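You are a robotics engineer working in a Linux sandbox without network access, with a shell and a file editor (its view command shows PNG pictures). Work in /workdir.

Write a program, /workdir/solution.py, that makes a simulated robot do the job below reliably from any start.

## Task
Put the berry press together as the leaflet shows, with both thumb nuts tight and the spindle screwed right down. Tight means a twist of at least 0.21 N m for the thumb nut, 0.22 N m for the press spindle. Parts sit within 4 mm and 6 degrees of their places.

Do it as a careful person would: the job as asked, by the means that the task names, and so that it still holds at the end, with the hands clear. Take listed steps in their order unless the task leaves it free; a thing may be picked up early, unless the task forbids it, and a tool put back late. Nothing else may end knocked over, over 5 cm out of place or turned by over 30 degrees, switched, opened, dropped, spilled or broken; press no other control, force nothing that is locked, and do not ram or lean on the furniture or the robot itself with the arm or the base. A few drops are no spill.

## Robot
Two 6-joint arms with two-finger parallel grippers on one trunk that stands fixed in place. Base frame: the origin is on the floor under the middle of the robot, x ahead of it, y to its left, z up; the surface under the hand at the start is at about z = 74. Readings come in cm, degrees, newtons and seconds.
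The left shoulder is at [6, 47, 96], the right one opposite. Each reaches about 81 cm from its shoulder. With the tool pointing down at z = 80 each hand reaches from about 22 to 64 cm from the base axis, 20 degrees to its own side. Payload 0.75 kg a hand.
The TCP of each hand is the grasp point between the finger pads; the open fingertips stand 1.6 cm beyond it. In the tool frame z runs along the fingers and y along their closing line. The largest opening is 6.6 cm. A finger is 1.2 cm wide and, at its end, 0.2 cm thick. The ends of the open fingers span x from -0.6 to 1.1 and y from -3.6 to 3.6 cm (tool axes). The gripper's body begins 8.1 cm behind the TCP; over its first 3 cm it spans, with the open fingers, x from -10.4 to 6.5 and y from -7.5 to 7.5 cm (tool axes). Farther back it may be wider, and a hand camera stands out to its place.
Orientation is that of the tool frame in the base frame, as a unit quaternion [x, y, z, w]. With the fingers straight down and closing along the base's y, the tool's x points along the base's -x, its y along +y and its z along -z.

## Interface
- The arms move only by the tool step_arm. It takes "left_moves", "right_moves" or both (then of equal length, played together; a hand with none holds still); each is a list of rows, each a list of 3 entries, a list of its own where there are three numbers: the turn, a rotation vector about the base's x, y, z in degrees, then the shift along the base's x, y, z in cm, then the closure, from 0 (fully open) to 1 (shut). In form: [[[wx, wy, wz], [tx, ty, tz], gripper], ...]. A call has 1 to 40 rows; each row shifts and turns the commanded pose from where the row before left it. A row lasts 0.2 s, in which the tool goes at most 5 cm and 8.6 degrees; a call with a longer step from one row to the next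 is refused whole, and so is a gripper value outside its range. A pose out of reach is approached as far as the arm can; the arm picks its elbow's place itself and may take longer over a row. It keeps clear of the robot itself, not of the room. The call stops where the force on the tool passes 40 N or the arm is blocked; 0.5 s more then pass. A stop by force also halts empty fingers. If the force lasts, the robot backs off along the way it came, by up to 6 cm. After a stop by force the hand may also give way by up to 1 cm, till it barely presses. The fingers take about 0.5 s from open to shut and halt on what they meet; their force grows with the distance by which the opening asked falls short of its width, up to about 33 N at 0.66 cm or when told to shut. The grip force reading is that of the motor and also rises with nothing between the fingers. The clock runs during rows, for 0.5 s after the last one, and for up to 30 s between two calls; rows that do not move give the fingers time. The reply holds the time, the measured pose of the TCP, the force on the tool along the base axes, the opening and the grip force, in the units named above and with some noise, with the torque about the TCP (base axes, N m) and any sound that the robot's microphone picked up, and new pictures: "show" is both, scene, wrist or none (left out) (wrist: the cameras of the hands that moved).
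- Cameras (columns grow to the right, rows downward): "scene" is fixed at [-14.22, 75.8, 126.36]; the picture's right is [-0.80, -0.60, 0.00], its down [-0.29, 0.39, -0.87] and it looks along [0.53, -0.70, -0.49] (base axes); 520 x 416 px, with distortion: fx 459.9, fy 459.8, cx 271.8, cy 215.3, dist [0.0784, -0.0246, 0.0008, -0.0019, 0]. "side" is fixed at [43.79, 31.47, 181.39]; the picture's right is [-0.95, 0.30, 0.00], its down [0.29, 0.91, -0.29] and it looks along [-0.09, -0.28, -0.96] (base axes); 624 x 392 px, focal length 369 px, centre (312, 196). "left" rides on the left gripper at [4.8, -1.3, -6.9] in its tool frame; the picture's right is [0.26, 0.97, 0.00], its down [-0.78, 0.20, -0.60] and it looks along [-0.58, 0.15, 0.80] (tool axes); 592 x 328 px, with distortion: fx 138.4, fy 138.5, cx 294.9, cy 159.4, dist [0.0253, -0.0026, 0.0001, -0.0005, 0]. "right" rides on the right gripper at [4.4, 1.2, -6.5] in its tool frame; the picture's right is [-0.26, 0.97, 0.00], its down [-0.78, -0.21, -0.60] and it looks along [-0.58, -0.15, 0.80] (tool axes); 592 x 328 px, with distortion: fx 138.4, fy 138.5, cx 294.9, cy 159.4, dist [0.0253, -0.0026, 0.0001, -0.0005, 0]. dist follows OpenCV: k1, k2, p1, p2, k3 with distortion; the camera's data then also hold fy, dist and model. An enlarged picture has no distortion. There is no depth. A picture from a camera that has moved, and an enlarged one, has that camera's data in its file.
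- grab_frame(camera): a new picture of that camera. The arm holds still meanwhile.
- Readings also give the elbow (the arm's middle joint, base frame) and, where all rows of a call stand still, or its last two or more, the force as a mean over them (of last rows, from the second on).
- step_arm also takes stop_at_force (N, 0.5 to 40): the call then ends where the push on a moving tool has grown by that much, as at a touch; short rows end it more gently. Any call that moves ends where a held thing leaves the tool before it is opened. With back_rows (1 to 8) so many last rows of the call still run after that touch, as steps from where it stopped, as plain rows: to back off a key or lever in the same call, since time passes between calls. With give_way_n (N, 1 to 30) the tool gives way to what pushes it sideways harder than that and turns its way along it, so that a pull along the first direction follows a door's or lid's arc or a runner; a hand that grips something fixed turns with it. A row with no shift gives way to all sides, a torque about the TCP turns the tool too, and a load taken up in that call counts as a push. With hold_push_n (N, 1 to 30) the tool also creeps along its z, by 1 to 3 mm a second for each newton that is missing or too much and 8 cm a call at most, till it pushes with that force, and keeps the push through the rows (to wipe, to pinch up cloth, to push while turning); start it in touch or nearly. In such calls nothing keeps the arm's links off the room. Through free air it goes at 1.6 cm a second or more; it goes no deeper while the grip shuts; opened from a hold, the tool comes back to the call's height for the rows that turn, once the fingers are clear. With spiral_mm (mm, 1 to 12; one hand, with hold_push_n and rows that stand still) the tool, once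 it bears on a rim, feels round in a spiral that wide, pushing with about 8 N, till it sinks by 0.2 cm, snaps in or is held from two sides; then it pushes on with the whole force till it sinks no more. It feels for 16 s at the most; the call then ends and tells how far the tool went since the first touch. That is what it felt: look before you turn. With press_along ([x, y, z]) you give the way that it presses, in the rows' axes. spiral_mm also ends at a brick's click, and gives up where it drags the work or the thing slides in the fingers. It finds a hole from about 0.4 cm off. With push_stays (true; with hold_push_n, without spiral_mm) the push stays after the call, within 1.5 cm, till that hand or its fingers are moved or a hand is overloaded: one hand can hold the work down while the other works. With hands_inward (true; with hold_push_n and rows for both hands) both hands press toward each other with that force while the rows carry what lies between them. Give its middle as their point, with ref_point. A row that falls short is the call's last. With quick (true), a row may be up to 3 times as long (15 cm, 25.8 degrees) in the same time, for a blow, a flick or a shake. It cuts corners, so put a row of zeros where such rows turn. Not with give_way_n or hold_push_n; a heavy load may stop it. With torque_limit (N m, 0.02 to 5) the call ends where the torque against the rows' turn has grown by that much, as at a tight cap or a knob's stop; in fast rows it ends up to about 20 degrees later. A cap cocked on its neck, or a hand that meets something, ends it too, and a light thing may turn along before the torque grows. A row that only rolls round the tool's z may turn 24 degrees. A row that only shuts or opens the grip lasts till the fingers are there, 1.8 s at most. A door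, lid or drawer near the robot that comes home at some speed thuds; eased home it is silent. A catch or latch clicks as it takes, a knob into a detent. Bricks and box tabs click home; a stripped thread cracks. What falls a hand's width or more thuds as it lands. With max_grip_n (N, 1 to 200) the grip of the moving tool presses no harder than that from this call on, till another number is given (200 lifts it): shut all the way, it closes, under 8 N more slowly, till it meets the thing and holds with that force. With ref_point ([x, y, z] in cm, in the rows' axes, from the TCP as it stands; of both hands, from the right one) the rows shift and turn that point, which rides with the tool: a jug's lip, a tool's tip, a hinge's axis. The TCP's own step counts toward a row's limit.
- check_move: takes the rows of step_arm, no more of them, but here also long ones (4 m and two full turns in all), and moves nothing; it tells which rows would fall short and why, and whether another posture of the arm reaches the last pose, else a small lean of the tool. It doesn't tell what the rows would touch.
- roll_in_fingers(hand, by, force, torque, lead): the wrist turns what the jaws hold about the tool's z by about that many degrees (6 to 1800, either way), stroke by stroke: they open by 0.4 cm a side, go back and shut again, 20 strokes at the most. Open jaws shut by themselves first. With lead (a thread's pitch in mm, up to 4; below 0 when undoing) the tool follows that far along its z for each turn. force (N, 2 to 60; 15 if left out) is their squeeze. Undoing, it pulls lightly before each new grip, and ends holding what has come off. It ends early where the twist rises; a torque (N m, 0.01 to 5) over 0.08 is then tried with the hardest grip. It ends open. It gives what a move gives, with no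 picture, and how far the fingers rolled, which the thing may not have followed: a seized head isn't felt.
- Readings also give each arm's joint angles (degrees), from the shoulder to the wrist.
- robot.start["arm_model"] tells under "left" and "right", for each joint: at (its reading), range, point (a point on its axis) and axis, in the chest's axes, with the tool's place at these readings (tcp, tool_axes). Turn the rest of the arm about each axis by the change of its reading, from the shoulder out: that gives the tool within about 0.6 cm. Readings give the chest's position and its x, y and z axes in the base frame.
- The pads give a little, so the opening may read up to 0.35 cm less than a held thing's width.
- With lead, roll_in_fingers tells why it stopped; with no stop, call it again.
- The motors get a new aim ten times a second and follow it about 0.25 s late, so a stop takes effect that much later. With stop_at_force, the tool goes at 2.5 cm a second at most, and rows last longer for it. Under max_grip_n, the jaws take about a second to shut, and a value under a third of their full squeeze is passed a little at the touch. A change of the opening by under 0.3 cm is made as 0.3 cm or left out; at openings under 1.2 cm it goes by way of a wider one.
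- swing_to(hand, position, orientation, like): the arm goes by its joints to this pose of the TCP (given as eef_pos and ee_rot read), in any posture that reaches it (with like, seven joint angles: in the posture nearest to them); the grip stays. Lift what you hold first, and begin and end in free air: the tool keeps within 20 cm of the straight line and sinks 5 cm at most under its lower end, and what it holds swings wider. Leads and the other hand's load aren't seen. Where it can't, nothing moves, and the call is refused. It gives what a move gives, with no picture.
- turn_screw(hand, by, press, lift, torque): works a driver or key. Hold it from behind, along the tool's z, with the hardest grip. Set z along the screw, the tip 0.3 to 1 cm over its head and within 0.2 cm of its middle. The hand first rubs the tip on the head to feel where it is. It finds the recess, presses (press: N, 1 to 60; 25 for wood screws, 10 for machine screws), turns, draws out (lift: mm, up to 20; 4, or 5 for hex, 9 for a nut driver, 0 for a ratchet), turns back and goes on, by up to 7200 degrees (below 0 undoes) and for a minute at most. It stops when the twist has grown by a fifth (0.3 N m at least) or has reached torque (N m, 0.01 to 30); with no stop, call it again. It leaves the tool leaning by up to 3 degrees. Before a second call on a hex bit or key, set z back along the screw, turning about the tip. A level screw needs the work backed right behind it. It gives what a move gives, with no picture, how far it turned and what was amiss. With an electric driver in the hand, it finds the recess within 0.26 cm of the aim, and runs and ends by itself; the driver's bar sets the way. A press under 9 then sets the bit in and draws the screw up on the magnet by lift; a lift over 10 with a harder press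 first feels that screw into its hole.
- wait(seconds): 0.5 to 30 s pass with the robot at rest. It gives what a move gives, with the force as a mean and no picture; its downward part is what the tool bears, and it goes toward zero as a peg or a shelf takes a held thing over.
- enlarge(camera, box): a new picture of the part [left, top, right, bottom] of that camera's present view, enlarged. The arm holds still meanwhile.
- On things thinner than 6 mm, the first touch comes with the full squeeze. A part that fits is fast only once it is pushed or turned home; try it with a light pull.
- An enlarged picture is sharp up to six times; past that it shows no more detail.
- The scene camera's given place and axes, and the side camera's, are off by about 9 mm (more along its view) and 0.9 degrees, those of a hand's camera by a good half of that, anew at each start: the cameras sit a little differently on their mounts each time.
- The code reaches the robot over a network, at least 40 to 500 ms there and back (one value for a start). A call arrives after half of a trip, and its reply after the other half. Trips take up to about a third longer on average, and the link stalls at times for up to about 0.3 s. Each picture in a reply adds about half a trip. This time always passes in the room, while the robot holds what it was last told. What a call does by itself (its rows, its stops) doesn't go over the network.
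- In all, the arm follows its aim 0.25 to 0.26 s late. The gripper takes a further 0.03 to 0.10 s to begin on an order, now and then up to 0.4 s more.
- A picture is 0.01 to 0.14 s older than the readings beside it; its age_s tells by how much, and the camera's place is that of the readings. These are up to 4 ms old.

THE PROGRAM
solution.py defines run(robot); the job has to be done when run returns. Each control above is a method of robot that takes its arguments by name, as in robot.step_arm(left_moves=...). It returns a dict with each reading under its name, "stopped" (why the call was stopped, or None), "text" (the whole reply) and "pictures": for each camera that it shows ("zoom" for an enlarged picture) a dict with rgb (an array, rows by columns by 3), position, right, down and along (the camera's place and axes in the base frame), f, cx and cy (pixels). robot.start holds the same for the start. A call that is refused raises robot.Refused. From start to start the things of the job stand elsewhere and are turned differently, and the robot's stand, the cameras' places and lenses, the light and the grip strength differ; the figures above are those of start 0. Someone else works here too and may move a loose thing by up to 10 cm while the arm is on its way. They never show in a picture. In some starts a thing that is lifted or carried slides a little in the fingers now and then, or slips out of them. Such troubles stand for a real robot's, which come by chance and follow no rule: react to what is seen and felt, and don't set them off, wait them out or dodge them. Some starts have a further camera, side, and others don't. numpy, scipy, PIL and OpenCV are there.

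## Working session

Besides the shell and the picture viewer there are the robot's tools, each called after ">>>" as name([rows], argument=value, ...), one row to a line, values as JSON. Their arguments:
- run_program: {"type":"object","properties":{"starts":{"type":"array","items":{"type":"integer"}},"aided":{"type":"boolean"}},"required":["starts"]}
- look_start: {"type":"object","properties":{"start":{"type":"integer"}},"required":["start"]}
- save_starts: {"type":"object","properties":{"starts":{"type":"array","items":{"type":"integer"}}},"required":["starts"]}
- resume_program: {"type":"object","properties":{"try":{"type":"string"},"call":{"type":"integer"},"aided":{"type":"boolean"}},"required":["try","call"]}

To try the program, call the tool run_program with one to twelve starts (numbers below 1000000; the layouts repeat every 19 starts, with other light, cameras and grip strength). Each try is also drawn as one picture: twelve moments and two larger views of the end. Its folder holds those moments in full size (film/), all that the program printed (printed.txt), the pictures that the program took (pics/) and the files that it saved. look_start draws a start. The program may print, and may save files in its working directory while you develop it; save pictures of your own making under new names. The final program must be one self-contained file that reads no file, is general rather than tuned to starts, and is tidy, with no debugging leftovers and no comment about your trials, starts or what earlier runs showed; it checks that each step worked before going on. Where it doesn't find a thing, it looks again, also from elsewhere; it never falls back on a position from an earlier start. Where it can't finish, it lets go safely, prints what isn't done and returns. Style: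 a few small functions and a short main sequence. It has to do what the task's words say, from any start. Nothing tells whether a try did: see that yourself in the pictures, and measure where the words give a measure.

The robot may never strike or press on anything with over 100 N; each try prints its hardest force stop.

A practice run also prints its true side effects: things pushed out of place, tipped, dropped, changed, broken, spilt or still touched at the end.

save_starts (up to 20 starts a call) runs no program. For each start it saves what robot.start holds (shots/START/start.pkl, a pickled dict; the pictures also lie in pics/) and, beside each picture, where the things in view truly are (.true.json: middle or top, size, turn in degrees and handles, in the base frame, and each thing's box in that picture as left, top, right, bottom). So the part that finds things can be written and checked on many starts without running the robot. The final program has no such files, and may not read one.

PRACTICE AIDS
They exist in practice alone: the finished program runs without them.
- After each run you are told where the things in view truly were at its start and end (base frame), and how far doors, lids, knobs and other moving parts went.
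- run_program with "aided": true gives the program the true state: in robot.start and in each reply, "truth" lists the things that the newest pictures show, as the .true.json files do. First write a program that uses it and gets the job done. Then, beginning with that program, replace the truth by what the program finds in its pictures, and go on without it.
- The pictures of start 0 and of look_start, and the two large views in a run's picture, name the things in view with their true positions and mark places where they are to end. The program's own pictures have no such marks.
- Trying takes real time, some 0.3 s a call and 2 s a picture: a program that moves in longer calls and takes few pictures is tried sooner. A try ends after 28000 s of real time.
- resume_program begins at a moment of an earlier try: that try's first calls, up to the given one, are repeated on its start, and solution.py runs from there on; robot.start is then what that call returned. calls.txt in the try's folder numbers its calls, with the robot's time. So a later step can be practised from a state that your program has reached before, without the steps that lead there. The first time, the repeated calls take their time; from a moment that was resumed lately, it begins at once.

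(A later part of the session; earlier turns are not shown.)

```bash
cd /workdir/dev; cat core.py world.py
```

```text
from collections import namedtuple

import cv2
import numpy as np
from scipy.spatial import cKDTree
from scipy.spatial.transform import Rotation


# ------------------------------------------------------------------ poses (4 x 4; cm and degrees)

def shift(x=0., y=0., z=0.):
    T = np.eye(4)
    T[:3, 3] = x, y, z
    return T


def motion(steps):
    """Poses from steps: a shift and a rotation vector."""
    steps = np.array(steps, float)
    T = np.tile(np.eye(4), steps.shape[:-1] + (1, 1))
    T[..., :3, :3] = Rotation.from_rotvec(steps[..., 3:], degrees=True).as_matrix()
    T[..., :3, 3] = steps[..., :3]
    return T


def turn(axis, angles):
    """Turns about the x (0), y (1) or z (2) axis."""
    c, s = np.cos(np.radians(angles)), np.sin(np.radians(angles))
    i, j = (axis + 1) % 3, (axis + 2) % 3
    T = np.tile(np.eye(4), np.shape(angles) + (1, 1))
    T[..., i, i], T[..., i, j], T[..., j, i], T[..., j, j] = c, -s, s, c
    return T


def rx(angles): return turn(0, angles)
def ry(angles): return turn(1, angles)
def rz(angles): return turn(2, angles)


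inv, norm = np.linalg.inv, np.linalg.norm
UP = np.array([0., 0., 1.])


def unit(v):
    return v / (norm(v, axis=-1, keepdims=True) + 1e-12)


def carry(T, points):
    return np.asarray(points, float) @ np.swapaxes(T[..., :3, :3], -1, -2) + (T[:3, 3] if T.ndim == 2 else T[..., None, :3, 3])


def gap(A, B):
    """The step (world axes) from pose A to pose B."""
    between = Rotation.from_matrix(B[..., :3, :3] @ np.swapaxes(A[..., :3, :3], -1, -2))
    return np.concatenate([B[..., :3, 3] - A[..., :3, 3], between.as_rotvec(degrees=True)], -1)


def nudge(T, steps):
    """Pose T after steps in world axes."""
    U = motion(steps) @ T
    U[..., :3, 3] = T[..., :3, 3] + np.asarray(steps)[..., :3]
    return U


def lean(T):
    """Angle between a pose's z and the vertical."""
    return np.degrees(np.arccos(np.clip(T[..., 2, 2], -1, 1)))


def heading(T):
    return np.degrees(np.arctan2(T[1, 0] - T[0, 1], T[0, 0] + T[1, 1]))


def grid(*axes):
    return np.stack(np.meshgrid(*axes, indexing='ij'), -1).reshape(-1, len(axes))


def span(half, step):
    n = int(np.ceil(half / step - 1e-9))
    return np.arange(-n, n + 1) * step


def spread(shifts, turns, frame=shift()):
    """Covariance of a step with these deviations along and about a frame's axes."""
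    change = gap(shift(), frame @ motion(np.eye(6) / 100) @ inv(frame)).T * 100
    return change * np.r_[np.ones(3) * shifts, np.ones(3) * turns] ** 2 @ change.T


# ------------------------------------------------------------------ shapes

COLOUR = dict(  # of a side, of a top
    oak=((180, 130, 80), (225, 185, 130)), beech=((190, 155, 110), (230, 200, 150)), board=((110, 85, 65), (135, 100, 82)), table=((88, 112, 94),) * 2,
    blue=((45, 60, 75), (90, 112, 138)), steel=((65, 68, 70), (215, 215, 215)), brass=((160, 125, 35), (230, 195, 80)),
    dark=((40, 40, 42),) * 2, hole=((40, 28, 20),) * 2, rod=((100, 88, 80),) * 2, bright=((205, 205, 208),) * 2,
    mirror=((205, 195, 185),) * 2, shade=((50, 58, 68),) * 2)


class Solid:
    """A convex body spanned over a stack of rings of points."""

    def __init__(self, stuff, rings, smooth=False):
        rings = np.asarray(rings, float)
        self.stuff, self.points = stuff, rings.reshape(-1, 3)
        self.centre = self.points.mean(0)
        self.radius = norm(self.points - self.centre, axis=1).max()
        after = np.roll(rings, -1, 1)
        sides = np.cross(after[1:] - rings[:-1], rings[1:] - after[:-1])
        caps = np.cross(rings[[0, -1]], after[[0, -1]]).sum(1)
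        normals = unit(np.vstack([sides.reshape(-1, 3), caps]))
        on = np.vstack([rings[:-1].reshape(-1, 3), rings[[0, -1], 0]])
        self.normals = normals * np.sign(((on - self.centre) * normals).sum(1))[:, None]
        self.offsets = (self.normals * on).sum(1)
        m, n = rings.shape[:2]
        face = np.arange((m - 1) * n).reshape(m - 1, n)
        below, above = np.vstack([np.full(n, face.size), face]), np.vstack([face, np.full(n, face.size + 1)])
        self.a = np.vstack([self.points, rings[:-1].reshape(-1, 3)])
        self.b = np.vstack([after.reshape(-1, 3), rings[1:].reshape(-1, 3)])
        self.faces = np.c_[np.r_[below.ravel(), face.ravel()], np.r_[above.ravel(), np.roll(face, 1, 1).ravel()]]
        self.crease = np.r_[np.ones(m * n, bool), np.full(face.size, not smooth)]


def block(stuff, levels, at=shift()):
    """levels: (half x, half y, z) from the bottom up."""
    return Solid(stuff, carry(at, [[(x, y, z), (-x, y, z), (-x, -y, z), (x, -y, z)] for x, y, z in levels]))


def box(stuff, xs, ys, zs):
    return block(stuff, [(np.ptp(xs) / 2, np.ptp(ys) / 2, z) for z in zs], shift(np.mean(xs), np.mean(ys)))


def lathe(stuff, levels, at=shift(), n=24):
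    """levels: (radius, z) from the bottom up."""
    a, k = np.arange(n) * 2 * np.pi / n, 2 / (1 + np.cos(np.pi / n))
    return Solid(stuff, carry(at, [np.c_[k * r * np.cos(a), k * r * np.sin(a), np.full(n, z)] for r, z in levels]), True)


def rounded(stuff, x, y, z0, z1, r):
    """A block whose edges are so round that only its outline shows."""
    corner = np.radians(np.repeat([0, 90, 180, 270], 3) + np.tile([0, 45, 90], 4))
    inner = np.repeat([(1, 1), (-1, 1), (-1, -1), (1, -1)], 3, axis=0) * [x - r, y - r]
    levels = [(0.1, z0), (0.7, z0 + 0.3 * r), (1, z0 + r), (1, z1 - r), (0.7, z1 - 0.3 * r), (0.1, z1)]
    solid = Solid(stuff, [np.c_[inner + k * r * np.c_[np.cos(corner), np.sin(corner)], np.full(12, z)] for k, z in levels])
    solid.crease[:] = False
    return solid


def ring(stuff, profile, n=8):
    """A ring of n straight walls with this cross-section (distance from the axis, z)."""
    t = np.tan(np.pi / n)
    return [Solid(stuff, carry(rz(360 * k / n), [[(r, s * t * r, z) for r, z in profile] for s in (-1, 1)])) for k in range(n)]


class Model:
    """Solids that move together, with their edges (from a to b) and a cloud of points along these."""

    def __init__(self, solids):
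        self.solids = solids
        self.a, self.b, self.crease = (np.concatenate([getattr(s, k) for s in solids]) for k in ('a', 'b', 'crease'))
        self.normals = np.concatenate([s.normals[s.faces] for s in solids])
        self.centres, self.radii = np.array([s.centre for s in solids]), np.array([s.radius for s in solids])
        dense = np.vstack([np.linspace(a, b, int(norm(b - a) / 0.4) + 2) for a, b in zip(self.a, self.b)])
        self.cloud = dense[np.unique(np.round(dense / 0.5), axis=0, return_index=True)[1]]
        self.low, self.high = self.a.min(0), self.a.max(0)
        self.middle, self.corners = (self.low + self.high) / 2, grid(*np.c_[self.low, self.high])


def cast(scene, eye, rays):
    """Depth, colour, index in the scene (a list of model and pose) and gloss of what each ray from the eye meets first."""
    depth, colour, which, glossy = np.full(len(rays), 1e3), np.zeros((len(rays), 3)), np.full(len(rays), -1), np.zeros(len(rays), bool)
    for index, (model, T) in enumerate(scene):
        origin, ways = carry(inv(T), eye), rays @ T[:3, :3]
        to = model.centres - origin
        near = (to * to).sum(1) - (ways @ to.T) ** 2 < model.radii ** 2
        for k in np.flatnonzero(near.any(0)):
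            solid, i = model.solids[k], np.flatnonzero(near[:, k])
            slope = ways[i] @ solid.normals.T
            t = (solid.offsets - solid.normals @ origin) / np.where(slope == 0, 1e-9, slope)
            entries = np.where(slope < 0, t, -1e9)
            entry = entries.max(1)
            hit = (entry < np.where(slope >= 0, t, 1e9).min(1)) & (entry > 0) & (entry < depth[i] - 1e-4)
            lit = np.clip(solid.normals[entries[hit].argmax(1)] @ T[2, :3], 0, 1) ** 4
            i = i[hit]
            depth[i], which[i], colour[i], glossy[i] = entry[hit], index, np.c_[1 - lit, lit] @ COLOUR[solid.stuff], solid.stuff in ('brass', 'mirror')
    return depth, colour, which, glossy


# ------------------------------------------------------------------ edges in pictures

Edges = namedtuple('Edges', 'thing point along step')


def balance(across):
    """Weights by which edges of each direction count about alike, however long they are."""
    way = np.round(np.arctan2(across[:, 1], across[:, 0]) * 6 / np.pi).astype(int) % 6
    weight = (np.bincount(way)[way] + len(way) / 20 + 2) ** -0.7
    return weight / weight.sum()


class View:
    """A picture without distortion. `read` is the camera's pose as given, `pose` as believed."""

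    def __init__(self, picture):
        self.f = np.array([picture['f'], picture.get('fy', picture['f'])])
        self.c = np.array([picture['cx'], picture['cy']]) - 0.5
        rgb = np.ascontiguousarray(picture['rgb'])
        self.size, valid = np.array(rgb.shape[1::-1]), np.ones(rgb.shape[:2], np.uint8)
        if picture.get('dist') is not None:
            K = np.array([[self.f[0], 0, self.c[0]], [0, self.f[1], self.c[1]], [0, 0, 1]])
            maps = cv2.initUndistortRectifyMap(K, np.array(picture['dist'], float), None, K, tuple(self.size), cv2.CV_32FC1)
            rgb = cv2.remap(rgb, *maps, cv2.INTER_CUBIC, borderMode=cv2.BORDER_REPLICATE)
            valid = cv2.remap(valid, *maps, cv2.INTER_NEAREST)
        self.valid = cv2.erode(np.pad(valid, 1), np.ones((7, 7)))
        self.rgb, self.maps = cv2.GaussianBlur(rgb.astype(np.float32), (0, 0), 0.8), {}
        self.read = shift(*picture['position'])
        self.read[:3, :3] = Rotation.from_matrix(np.c_[picture['right'], picture['down'], picture['along']]).as_matrix()
        self.pose = self.read

    def project(self, points):
        p = carry(inv(self.pose), points)
        return p[..., :2] / np.maximum(p[..., 2:], 0.05) * self.f + self.c

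    def rays(self, pixels):
        return unit(np.c_[(pixels - self.c) / self.f, np.ones(len(pixels))]) @ self.pose[:3, :3].T

    def inside(self, pixels):
        u, v = np.clip(pixels + 1.5, 0, self.size + 1).astype(int).T
        return self.valid[v, u] > 0

    def colours(self, pixels):
        return cv2.remap(self.rgb, pixels.astype(np.float32), None, cv2.INTER_LINEAR, borderMode=cv2.BORDER_REPLICATE)

    def frame(self, points, most):
        """The box to enlarge, by `most` times at the most, so that it holds these points."""
        pixels = np.clip(self.project(points), 0, self.size)
        half = self.size / 2 * np.clip(((np.ptp(pixels, axis=0) + 16) / self.size).max(), 1 / most, 1)
        middle = np.clip((pixels.min(0) + pixels.max(0)) / 2, half, self.size - half)
        return np.round(np.r_[middle - half, middle + half]).astype(int).tolist()

    def across(self, point, along):
        """The normals of edges in the picture."""
        return unit(self.project(point + 0.01 * along) - self.project(point))[:, ::-1] * [1, -1]

    def outline(self, scene, wanted, spacing=4):
        """Points on the visible edges of the wanted things, with the step of colour to be expected at each.

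        The picture supplies the brightness of what is glossy, and the colour of what lies far behind an edge."""
        eye, found = self.pose[:3, 3], []
        for index in wanted:
            model, T = scene[index]
            front = np.einsum('efk,ek->ef', model.normals, carry(inv(T), eye) - model.a) > 0
            edge = np.where(model.crease, front.any(1), front[:, 0] != front[:, 1])
            a, b = carry(T, model.a[edge]), carry(T, model.b[edge])
            depth = np.maximum(((a + b) / 2 - eye) @ self.pose[:3, 2], 4)
            length = np.minimum(norm(self.project(a) - self.project(b), axis=1), 2 * norm(a - b, axis=1) * self.f[0] / depth)
            total = np.r_[0, np.cumsum(length)]
            marks = np.arange(spacing / 2, total[-1], spacing)
            k = np.searchsorted(total, marks) - 1
            found.append((np.full(len(k), index), a[k] + ((marks - total[k]) / length[k])[:, None] * (b - a)[k], unit(b - a)[k]))
        thing, point, along = (np.concatenate(x) for x in zip(*found))
        keep = self.inside(self.project(point)) & ((point - eye) @ self.pose[:3, 2] > 3.5)
        thing, point, along = thing[keep], point[keep], along[keep]
        pixel, across = self.project(point), self.across(point, along)
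        beside = np.vstack([self.rays(pixel + s * across) for s in (-0.05, 0.05, -1.2, 1.2)])
        depth, colour, which, glossy = (x.reshape(4, len(point), *x.shape[1:]) for x in cast(scene, eye, beside))
        distance = norm(point - eye, axis=1)
        aside = np.array([[-1], [1], [-1], [1]]) * np.where(glossy, 1 + 0.15 * self.f[0] / distance, 6)
        seen = self.colours(pixel + aside[..., None] * across) if len(point) else colour
        colour[glossy] *= np.clip(seen[glossy, :1] / colour[glossy, :1], 0.3, 1.3)
        colour = np.where(((which <= 0) & (depth > distance + 12))[..., None], seen, colour)
        step = colour[1] - colour[0]
        keep = (np.abs(depth[:2].min(0) - distance) < 0.15) & (norm(step, axis=1) > 18)
        keep &= norm(step - colour[3] + colour[2], axis=1) < 0.6 * norm(step, axis=1)
        return Edges(thing[keep], point[keep], along[keep], step[keep])

    def match(self, edges, reach):
        """For each edge point: the normal, how many pixels along it the picture has that edge, and a weight."""
        across = self.across(edges.point, edges.along)
        comb = grid(np.arange(-reach - 2, reach + 3), [-1.3, 0, 1.3])
        pixels = self.project(edges.point)[:, None] + comb @ np.stack([across, across[:, ::-1] * [1, -1]], 1)
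        colour = self.colours(pixels).reshape(len(across), -1, 3, 3).mean(2)
        change = np.einsum('ntc,nc->nt', colour[:, 2:] - colour[:, :-2], unit(edges.step))
        strength = 2 * change / (colour[:, 2:] + colour[:, :-2] + 60).mean(2)
        worth = np.minimum(strength[:, 1:-1], 0.5) * (change[:, 1:-1] >= change[:, :-2]) * (change[:, 1:-1] > change[:, 2:])
        t = np.arange(-reach, reach + 1)
        i, k = np.arange(len(across)), (worth * np.exp(-(t / reach) ** 2)).argmax(1)
        before, peak, after = change[i, k], change[i, k + 1], change[i, k + 2]
        miss = t[k] + np.clip(0.5 * (before - after) / np.minimum(before - 2 * peak + after, -1e-6), -0.5, 0.5)
        return across, miss, np.clip((worth[i, k] - 0.05) / 0.2, 0, 1)

    def pull(self, point, across, frame):
        """Pixels that edge points move along their normals per step in a frame's axes."""
        p = carry(inv(self.pose), point)
        g = across * self.f / p[:, 2:]
        way = np.c_[g, -(g * p[:, :2]).sum(1) / p[:, 2]] @ self.pose[:3, :3].T @ frame[:3, :3]
        return np.c_[way, np.radians(np.cross(carry(inv(frame), point), way))]

    def edge_map(self, tint, sector, scale):
        """A shrunken map of how strong a step of this tint and direction is near each pixel."""
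        if (tint, scale) not in self.maps:
            small = cv2.resize(self.rgb, None, fx=scale, fy=scale, interpolation=cv2.INTER_AREA)
            tinted, level = small @ unit(np.array(tint, np.float32)), 4 * small.mean(2) + 120
            self.maps[tint, scale] = [cv2.Sobel(tinted, -1, *d) / level for d in ((1, 0), (0, 1))]
        if (tint, sector, scale) not in self.maps:
            (gx, gy), c, s = self.maps[tint, scale], float(np.cos(sector * np.pi / 8)), float(np.sin(sector * np.pi / 8))
            strength = np.clip((gx * c + gy * s - 1.2 * np.abs(gy * c - gx * s)) * 1000, 0, 255).astype(np.uint8)
            self.maps[tint, sector, scale] = np.pad(cv2.GaussianBlur(cv2.dilate(strength, np.ones((3, 3))), (3, 3), 0.7), 1)
        return self.maps[tint, sector, scale]

    def rate(self, edges, moves, slack):
        """How well the edges lie on the picture's, to within `slack` pixels, after each of the moves."""
        if not len(edges.point):
            return np.zeros(len(moves))
        across, scale = self.across(edges.point, edges.along), min(1., 2. / slack)
        sectors = np.round(np.arctan2(across[:, 1], across[:, 0]) * 8 / np.pi) % 16
        tints = np.round(edges.step / np.abs(edges.step).max(1, keepdims=True))
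        keys, key_of = np.unique(np.c_[tints, sectors].astype(int), axis=0, return_inverse=True)
        maps = np.array([self.edge_map(tuple(key[:3]), key[3], scale) for key in keys])
        K = np.diag([*self.f * scale, 1])
        K[:2, 2] = (self.c + 0.5) * scale + 1
        cameras = (K @ (inv(self.pose) @ moves)[:, :3]).astype(np.float32)
        points, weights, scores = np.c_[edges.point, np.ones(len(across))].T.astype(np.float32), np.float32(balance(across) / 255), []
        for chunk in np.array_split(cameras, 1 + len(moves) * len(across) // 200000):
            p = chunk @ points
            u, v = (np.clip(p[:, i] / np.maximum(p[:, 2], 0.1), 0, maps.shape[2 - i] - 1).astype(np.int32) for i in (0, 1))
            scores.append(maps[key_of.ravel(), v, u] @ weights)
        return np.concatenate(scores)
from core import *


# ------------------------------------------------------------------ the press
# The world's frame has its origin on the board, where the middle of the press's base belongs.

BOARD_X, BOARD_Y, TABLE_Z = (-19, 11), (-39, 39), -1.2
RACK = [shift(-7.5 + 7 * i, 17 + 5.5 * j) @ rz(-90) for j in range(4) for i in range(2)]
POST_STANDS = [shift(7.5, 20), shift(7.5, 28)]
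HOLDER = shift(5, -33)
RODS = [shift(y=8.6), shift(y=-8.6)]
ROD_TOP, BEAM_TOP = 16.4, 15


def base_solids():
    """The tray with its pockets, the rods on their blocks and the spout."""
    solids = [lathe('shade', [(7.09, 0.3), (7.09, 2.02)], n=32), lathe('blue', [(3.63, 1.9), (3.63, 2.03)])]
    solids += ring('blue', [(6.87, 0.3), (7.19, 0.3), (7.19, 2.51), (6.87, 2.51)], 32)
    solids += ring('steel', [(5.25, 2), (5.76, 2), (5.76, 3.81), (5.37, 3.81), (5.25, 3.56)])
    solids += ring('steel', [(3.33, 2), (3.75, 2), (3.75, 3.56), (3.63, 3.81), (3.33, 3.81)])
    c, s = np.cos(np.pi / 8), np.sin(np.pi / 8)
    wedge = [[(w / s, 0, z), (5.4, (w - 5.4 * s) / c, z), (5.4, (5.4 * s - w) / c, z)] for w, z in ((1.29, 2), (1.29, 3.56), (1.41, 3.81))]
    solids += [Solid('steel', carry(rz(22.5 + 45 * k), wedge)) for k in range(8)]
    for rod in RODS:
        solids += [block('blue', [(2.14, 1.78, 0), (2.14, 1.78, 1.95)], rod), lathe('rod', [(0.39, 1.95), (0.39, 15.05)], rod, 16),
                   lathe('bright', [(0.39, 15.05), (0.39, 16.15), (0.3, ROD_TOP)], rod, 16)]
    return solids + [box('blue', (-9.97, -7.1), (-1.11, 1.11), (1.13, 2.07))]


def rack_solids():
    """The staves' racks and the spindle's holder."""
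    return [lathe('oak', [(1.7, 0), (1.7, 3.2)], HOLDER), lathe('hole', [(0.7, 3.1), (0.7, 3.205)], HOLDER),
            *(block('oak', [(1.3, 1.85, 0), (1.3, 1.85, 1.38)], slot) for slot in RACK),
            *(block('hole', [(0.75, 1.3, 1.3), (0.75, 1.3, 1.385)], slot) for slot in RACK)]


STANDS = Model(rack_solids())
BOARD = Model([box('board', BOARD_X, BOARD_Y, (TABLE_Z, 0))])
TABLE = Model([box('table', (-150, 150), (-200, 200), (-3, TABLE_Z))])
PLATFORM = Model([box('dark', (-20, 18), (-60, 60), (77.5, 83.5))])  # the robot's own, in its base frame
PLATFORM_EDGE = grid([18], np.arange(-60, 60, 1.), [77.5, 83.5])
GROUND = [(TABLE, shift()), (BOARD, shift()), (STANDS, shift())]


def floor_at(points):
    """Height of the board or the table under these points."""
    x, y = points[..., 0], points[..., 1]
    return np.where((x > BOARD_X[0]) & (x < BOARD_X[1]) & (np.abs(y) < BOARD_Y[1]), 0, TABLE_Z)


# ------------------------------------------------------------------ the gripper (tool axes)

PAD_X, TIP_Z, WIDEST = 0.3, 1.65, 6.6
BODY = [((-1.8, 2.3), (-7.5, 7.5), (-10.7, -8.1)), ((-2.9, 3.5), (-5, 5), (-10.7, -9.7)),  # rail and its plate,
        ((2.5, 6.3), (-2.6, 2.6), (-10.8, -6.6)), ((-10.4, 0), (-2.4, 2.4), (-15.5, -8.8)),  # the two cameras,
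        ((-3, 3), (-3, 3), (-24, -10))]                                                    # the wrist
BODY_MODEL = Model([box('dark', *limits) for limits in BODY])
LIMB = Model([box('dark', (-5, 5), (-4, 4), (-5, 33))])


def finger(side):
    """Its end, and the rest."""
    rings = [[(x, side * y, z) for x, y in ((x0, inner), (x1, inner), (x1, outer), (x0, outer))] for x0, x1, inner, outer, z in
             ((-0.2, 0.81, 0, 0.115, TIP_Z), (-1.98, 1.9, 0.49, 2.28, -3.52), (-2.6, 3.2, 0.6, 2.9, -5), (-2.4, 3, 0.6, 2.9, -8.1))]
    return Model([Solid('dark', rings[:2])]), Model([Solid('dark', rings[1:3]), Solid('dark', rings[2:])])


FINGERS = [(finger(side)[piece], side) for piece in (0, 1) for side in (1, -1)]


def gripper_room(points, opening):
    """About how far points (tool axes) are from the gripper; its body counts as 5 mm larger."""
    x, y, z = points[..., 0], np.abs(points[..., 1]), points[..., 2]
    back, out = np.minimum(TIP_Z - z, 6.5), y - opening / 2
    room = np.maximum(np.maximum(np.abs(z + 3.2) - 4.85, np.abs(x - PAD_X) - 0.6 - 0.2 * back - 0.02 * back ** 2), np.maximum(-out, out - 0.2 - 0.38 * back))
    for (x0, x1), (_, y1), (z0, z1) in BODY:
        room = np.minimum(room, np.maximum(np.maximum(np.maximum(x0 - x, x - x1), np.maximum(z0 - z, z - z1)), y - y1) - 0.5)
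    return room


def open_room(points):
    """How far points are from the board, the table and the leaflet that leans behind them."""
    x, y, z = np.moveaxis(points, -1, 0)
    return np.minimum(z - floor_at(points), 13.5 + 0.55 * z + 2 * np.maximum(-26 - y, 0) - x)


def tool_room(tools, openings, cloud):
    """The least distance from the gripper to its surroundings, for each tool pose."""
    openings = np.broadcast_to(openings, len(tools))
    tips = grid([-0.3, 0.9], [-0.5, 0.5], [TIP_Z]) * np.c_[np.ones(len(tools)), openings + 0.4, np.ones(len(tools))][:, None]
    room = np.minimum(open_room(carry(tools, tips)).min(1), open_room(carry(tools, BODY_MODEL.a[:, :3])).min(1) - 0.3)
    for i, (tool, opening) in enumerate(zip(tools, openings)):
        if room[i] > 0:
            points = (cloud - tool[:3, 3]) @ tool[:3, :3]
            near = points[(points[:, 2] < 3) & (np.abs(points[:, 1]) < 9)]
            room[i] = gripper_room(near, opening).min(initial=room[i])
    return room


# ------------------------------------------------------------------ the parts


class Spot:
    """Where a part is let go (on the base or in the world), how far it slides down to get there, and how little that is liked.

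    turns: the ways in which it may be turned there, if these are more than its look-alikes."""

    def __init__(self, place, rise=0., cost=0., on=None, turns=None):
        self.place, self.rise, self.cost, self.on, self.turns = place, rise, cost, on, turns

    @property
    def pose(self):
        return self.on.pose @ self.place if self.on else self.place


PLAY = 0.8  # the fingers open this much wider than what they take


class Kind:
    """A sort of part: its shape, how often it repeats in a turn, how it rests on a flat, and its grasps.

    rests: (turn, cost of putting it down so; None: never). holds: (frame whose y is the closing line, width, its distance past the TCP, cost)."""

    def __init__(self, name, weight, solids, repeats, rests, holds):
        self.name, self.weight, self.model, self.round = name, weight, Model(solids), repeats > 2
        inner = [(s.centre + 0.75 * (point - s.centre), s.stuff) for s in solids if s.stuff != 'hole' for point in Model([s]).cloud]
        self.samples, stuffs = map(np.array, zip(*(inner[int(k)] for k in np.linspace(0, len(inner) - 1, 60))))
        self.stuffs, self.stuff_of = np.unique(stuffs, return_inverse=True)
        self.foot = self.model.corners * [0.85, 0.85, 0] * (name in ('hoop', 'beam'))
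        self.turns = rz(np.arange(repeats) * 360 / repeats)
        self.rests = [self.grounded(T) for T, _ in rests]
        self.parks = [(self.grounded(T), cost) for T, cost in rests if cost is not None]
        grasps = [(tool, width, cost) for frame, width, depth, cost in holds for tool in frame @ ry(np.arange(0, 360, 7.5)) @ shift(-PAD_X, 0, -depth)
                  if gripper_room(carry(inv(tool), self.model.cloud), width + 0.3).min() > 0.1]
        self.grasps, self.widths, self.costs = map(np.array, zip(*grasps))

    def grounded(self, T):
        return shift(z=-carry(T, self.model.a)[:, 2].min()) @ T

    def nearest(self, pose, to):
        """Of the poses that look the same as `pose`, the one that is turned most like `to`."""
        if not self.round:
            alike = pose @ self.turns
            return alike[np.einsum('nij,ij->n', alike[:, :3, :3], to[:3, :3]).argmax()]
        return pose @ rz(heading(inv(pose) @ to))


def bore(radius, height, at=shift()):
    return lathe('hole', [(radius, -0.005), (radius, height + 0.005)], at, 16)


STAVE = Kind('stave', 0.2, [block('oak', [(0.7, 1.25, 0), (0.7, 1.25, 6.38)]), block('oak', [(0.38, 1.25, 6.38), (0.38, 1.25, 7.65), (0.13, 1.05, 8.2)])],
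             2, [(shift(), 2), (rx(90), None), (ry(90), None)],
             [(shift(z=5.6) @ rz(90), 1.4, 0.8, 0), (shift(z=7.2) @ rz(90), 0.76, 1.0, 0.5), (shift(z=5.6), 2.5, 0.8, 0.3), (shift(z=7.0), 2.5, 1.0, 0.6)])
HOOP = Kind('hoop', 0.5, ring('steel', [(4.94, 0), (5.47, 0), (5.47, 1.6), (4.94, 1.6)]) + [box('steel', (s * 5.4, s * 8.07), (-0.68, 0.68), (0, 1.6)) for s in (-1, 1)],
            2, [(shift(), 0)], [(shift(x, 0, 0.95), 1.36, 1.05, 0) for x in (-6.7, 6.7)])
RAM = Kind('ram', 0.6, [lathe('beech', [(2.85, 0), (3.19, 0.34), (3.19, 1.4)], n=32), lathe('beech', [(1.2, 1.4), (1.2, 9.5)])],
           24, [(shift(), 0), (ry(102), None)], [(shift(z=8.2), 2.4, 0.7, 0), (shift(z=6), 2.4, 0.7, 0.3)])
POST = Kind('post', 0.3, [lathe('oak', [(1.2, 0), (1.2, 11)]), bore(0.44, 11)],
            24, [(shift(), 0), (ry(90), None)], [(shift(z=z), 2.4, 0.4, cost) for z, cost in ((9.5, 0.3), (7.5, 0), (5.5, 0.1))])
BEAM = Kind('beam', 4.6, [box('blue', (-1.6, 1.6), (-10.2, 10.2), (0, 2)), bore(0.65, 2)] + [bore(0.47, 2, rod) for rod in RODS],
            2, [(shift(), 0), (ry(90), None)],
            [(shift(0, y, 1.1) @ rz(90), 3.2, 0.9, (y / 2) ** 2) for y in span(4, 2)] + [(shift(z=1.5) @ rz(90), 3.2, 1.05, 2)]
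            + [(shift(x, 0, 1) @ rx(90), 2, 0.9, 0) for x in (-0.7, 0.7)])
NUT = Kind('nut', 0.2, [lathe('brass', [(0.78, 0), (0.78, 0.5)]), lathe('brass', [(1.42, 0.5), (1.42, 1.6)]), bore(0.4, 1.6)],
           24, [(shift(), 0), (ry(90), 3), (ry(180), None)], [(shift(z=1.05), 2.84, 1.0, 0)])
SPINDLE = Kind('spindle', 0.5, [rounded('beech', 3.2, 0.79, 5.2, 7, 0.33), lathe('mirror', [(1.1, 3.05), (1.1, 5.2)]),
                           lathe('bright', [(0.3, 0), (0.59, 0.68), (0.59, 3.05)], n=16)],
               2, [(rx(90), 1)], [(shift(z=6.2), 1.5, 0.95, 0), (shift(z=3.6) @ rz(90), 2.2, 0.9, 0.3)]
               + [(shift(x, 0, 6.1) @ rx(90), 1.8, 1.1, 1) for x in (-2.5, 2.5)])

BASE = Kind('base', 0, base_solids(), 1, [],  # it is pulled by the outer wall of a pocket, and pushed at its rim with empty fingers
            [(rz(way) @ shift(5.45, 0, 3.1) @ ry(tilt) @ rz(flip), 0.6 + tilt / 50, 0.95, tilt / 15) for way, tilt, flip in grid([135, 180, 225], [0, 15], [-90, 90])]
            + [(rz(way) @ shift(8.3, 0, 1.2) @ rx(tilt), 0, TIP_Z, 0) for way, tilt in grid([130, 145, 215, 230], [-25, 0, 25])])

SEATS = {  # on the base, in the leaflet's order: poses, and how far the part slides down
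    STAVE: ([rz(45 * k) @ shift(4.5, 0, 2) for k in range(8)], 1.8),
    HOOP: ([shift(z=8.38)], 1.8),
    RAM: ([shift(z=2)], 8.2),
    POST: ([rod @ shift(z=2) for rod in RODS], ROD_TOP - 2),
    BEAM: ([shift(z=BEAM_TOP - 2)], ROD_TOP - BEAM_TOP + 2),
    NUT: ([rod @ shift(z=ROD_TOP - 0.6) for rod in RODS], 0.6),
    SPINDLE: ([shift(z=BEAM_TOP - 1.4)], 1.4)}
THREADS = {NUT: (0.15, BEAM_TOP), SPINDLE: (0.175, BEAM_TOP - 3)}  # the pitch, and the height at which the part is tight
ANY_WAY = rz(np.arange(0, 360, 15))
SOCKETS = {STAVE: [Spot(slot, 1.4) for slot in RACK], SPINDLE: [Spot(HOLDER @ shift(z=0.15), 3.05, turns=ANY_WAY)]}


class Part:
    """doubt: the covariance of a step in the part's own axes. stray: the step by which a running fit has moved it.

    seat: its spot in the press, once it is there."""

    def __init__(self, kind, pose, doubt):
        self.kind, self.pose, self.doubt, self.stray, self.seat = kind, pose, 0, np.zeros(6), None
        self.loosen(doubt)

    def loosen(self, doubt):
        told = np.r_[np.ones(5), not self.kind.round]
        self.doubt = (self.doubt + doubt) * np.outer(told, told)

    @property
    def middle(self):
        return carry(self.pose, self.kind.model.middle)

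    @property
    def corners(self):
        return carry(self.pose, self.kind.model.corners)

    @property
    def cloud(self):
        return carry(self.pose, self.kind.model.cloud)

    @property
    def sunk(self):
        """How deep it would be in the board or the table."""
        return np.sort(floor_at(self.cloud) - self.cloud[:, 2])[-3]

    def strayed_from(self, pose):
        return norm(self.corners - carry(pose, self.kind.model.corners), axis=1).max()

    def depth_in(self, spots):
        """How far the part reaches into one of these spots."""
        feet = [(self.pose[:3, 3] - spot.pose[:3, 3], spot.rise) for spot in spots if lean(self.pose) < 25]
        return max([0] + [rise - z for (x, y, z), rise in feet if np.hypot(x, y) < 1.2])
```

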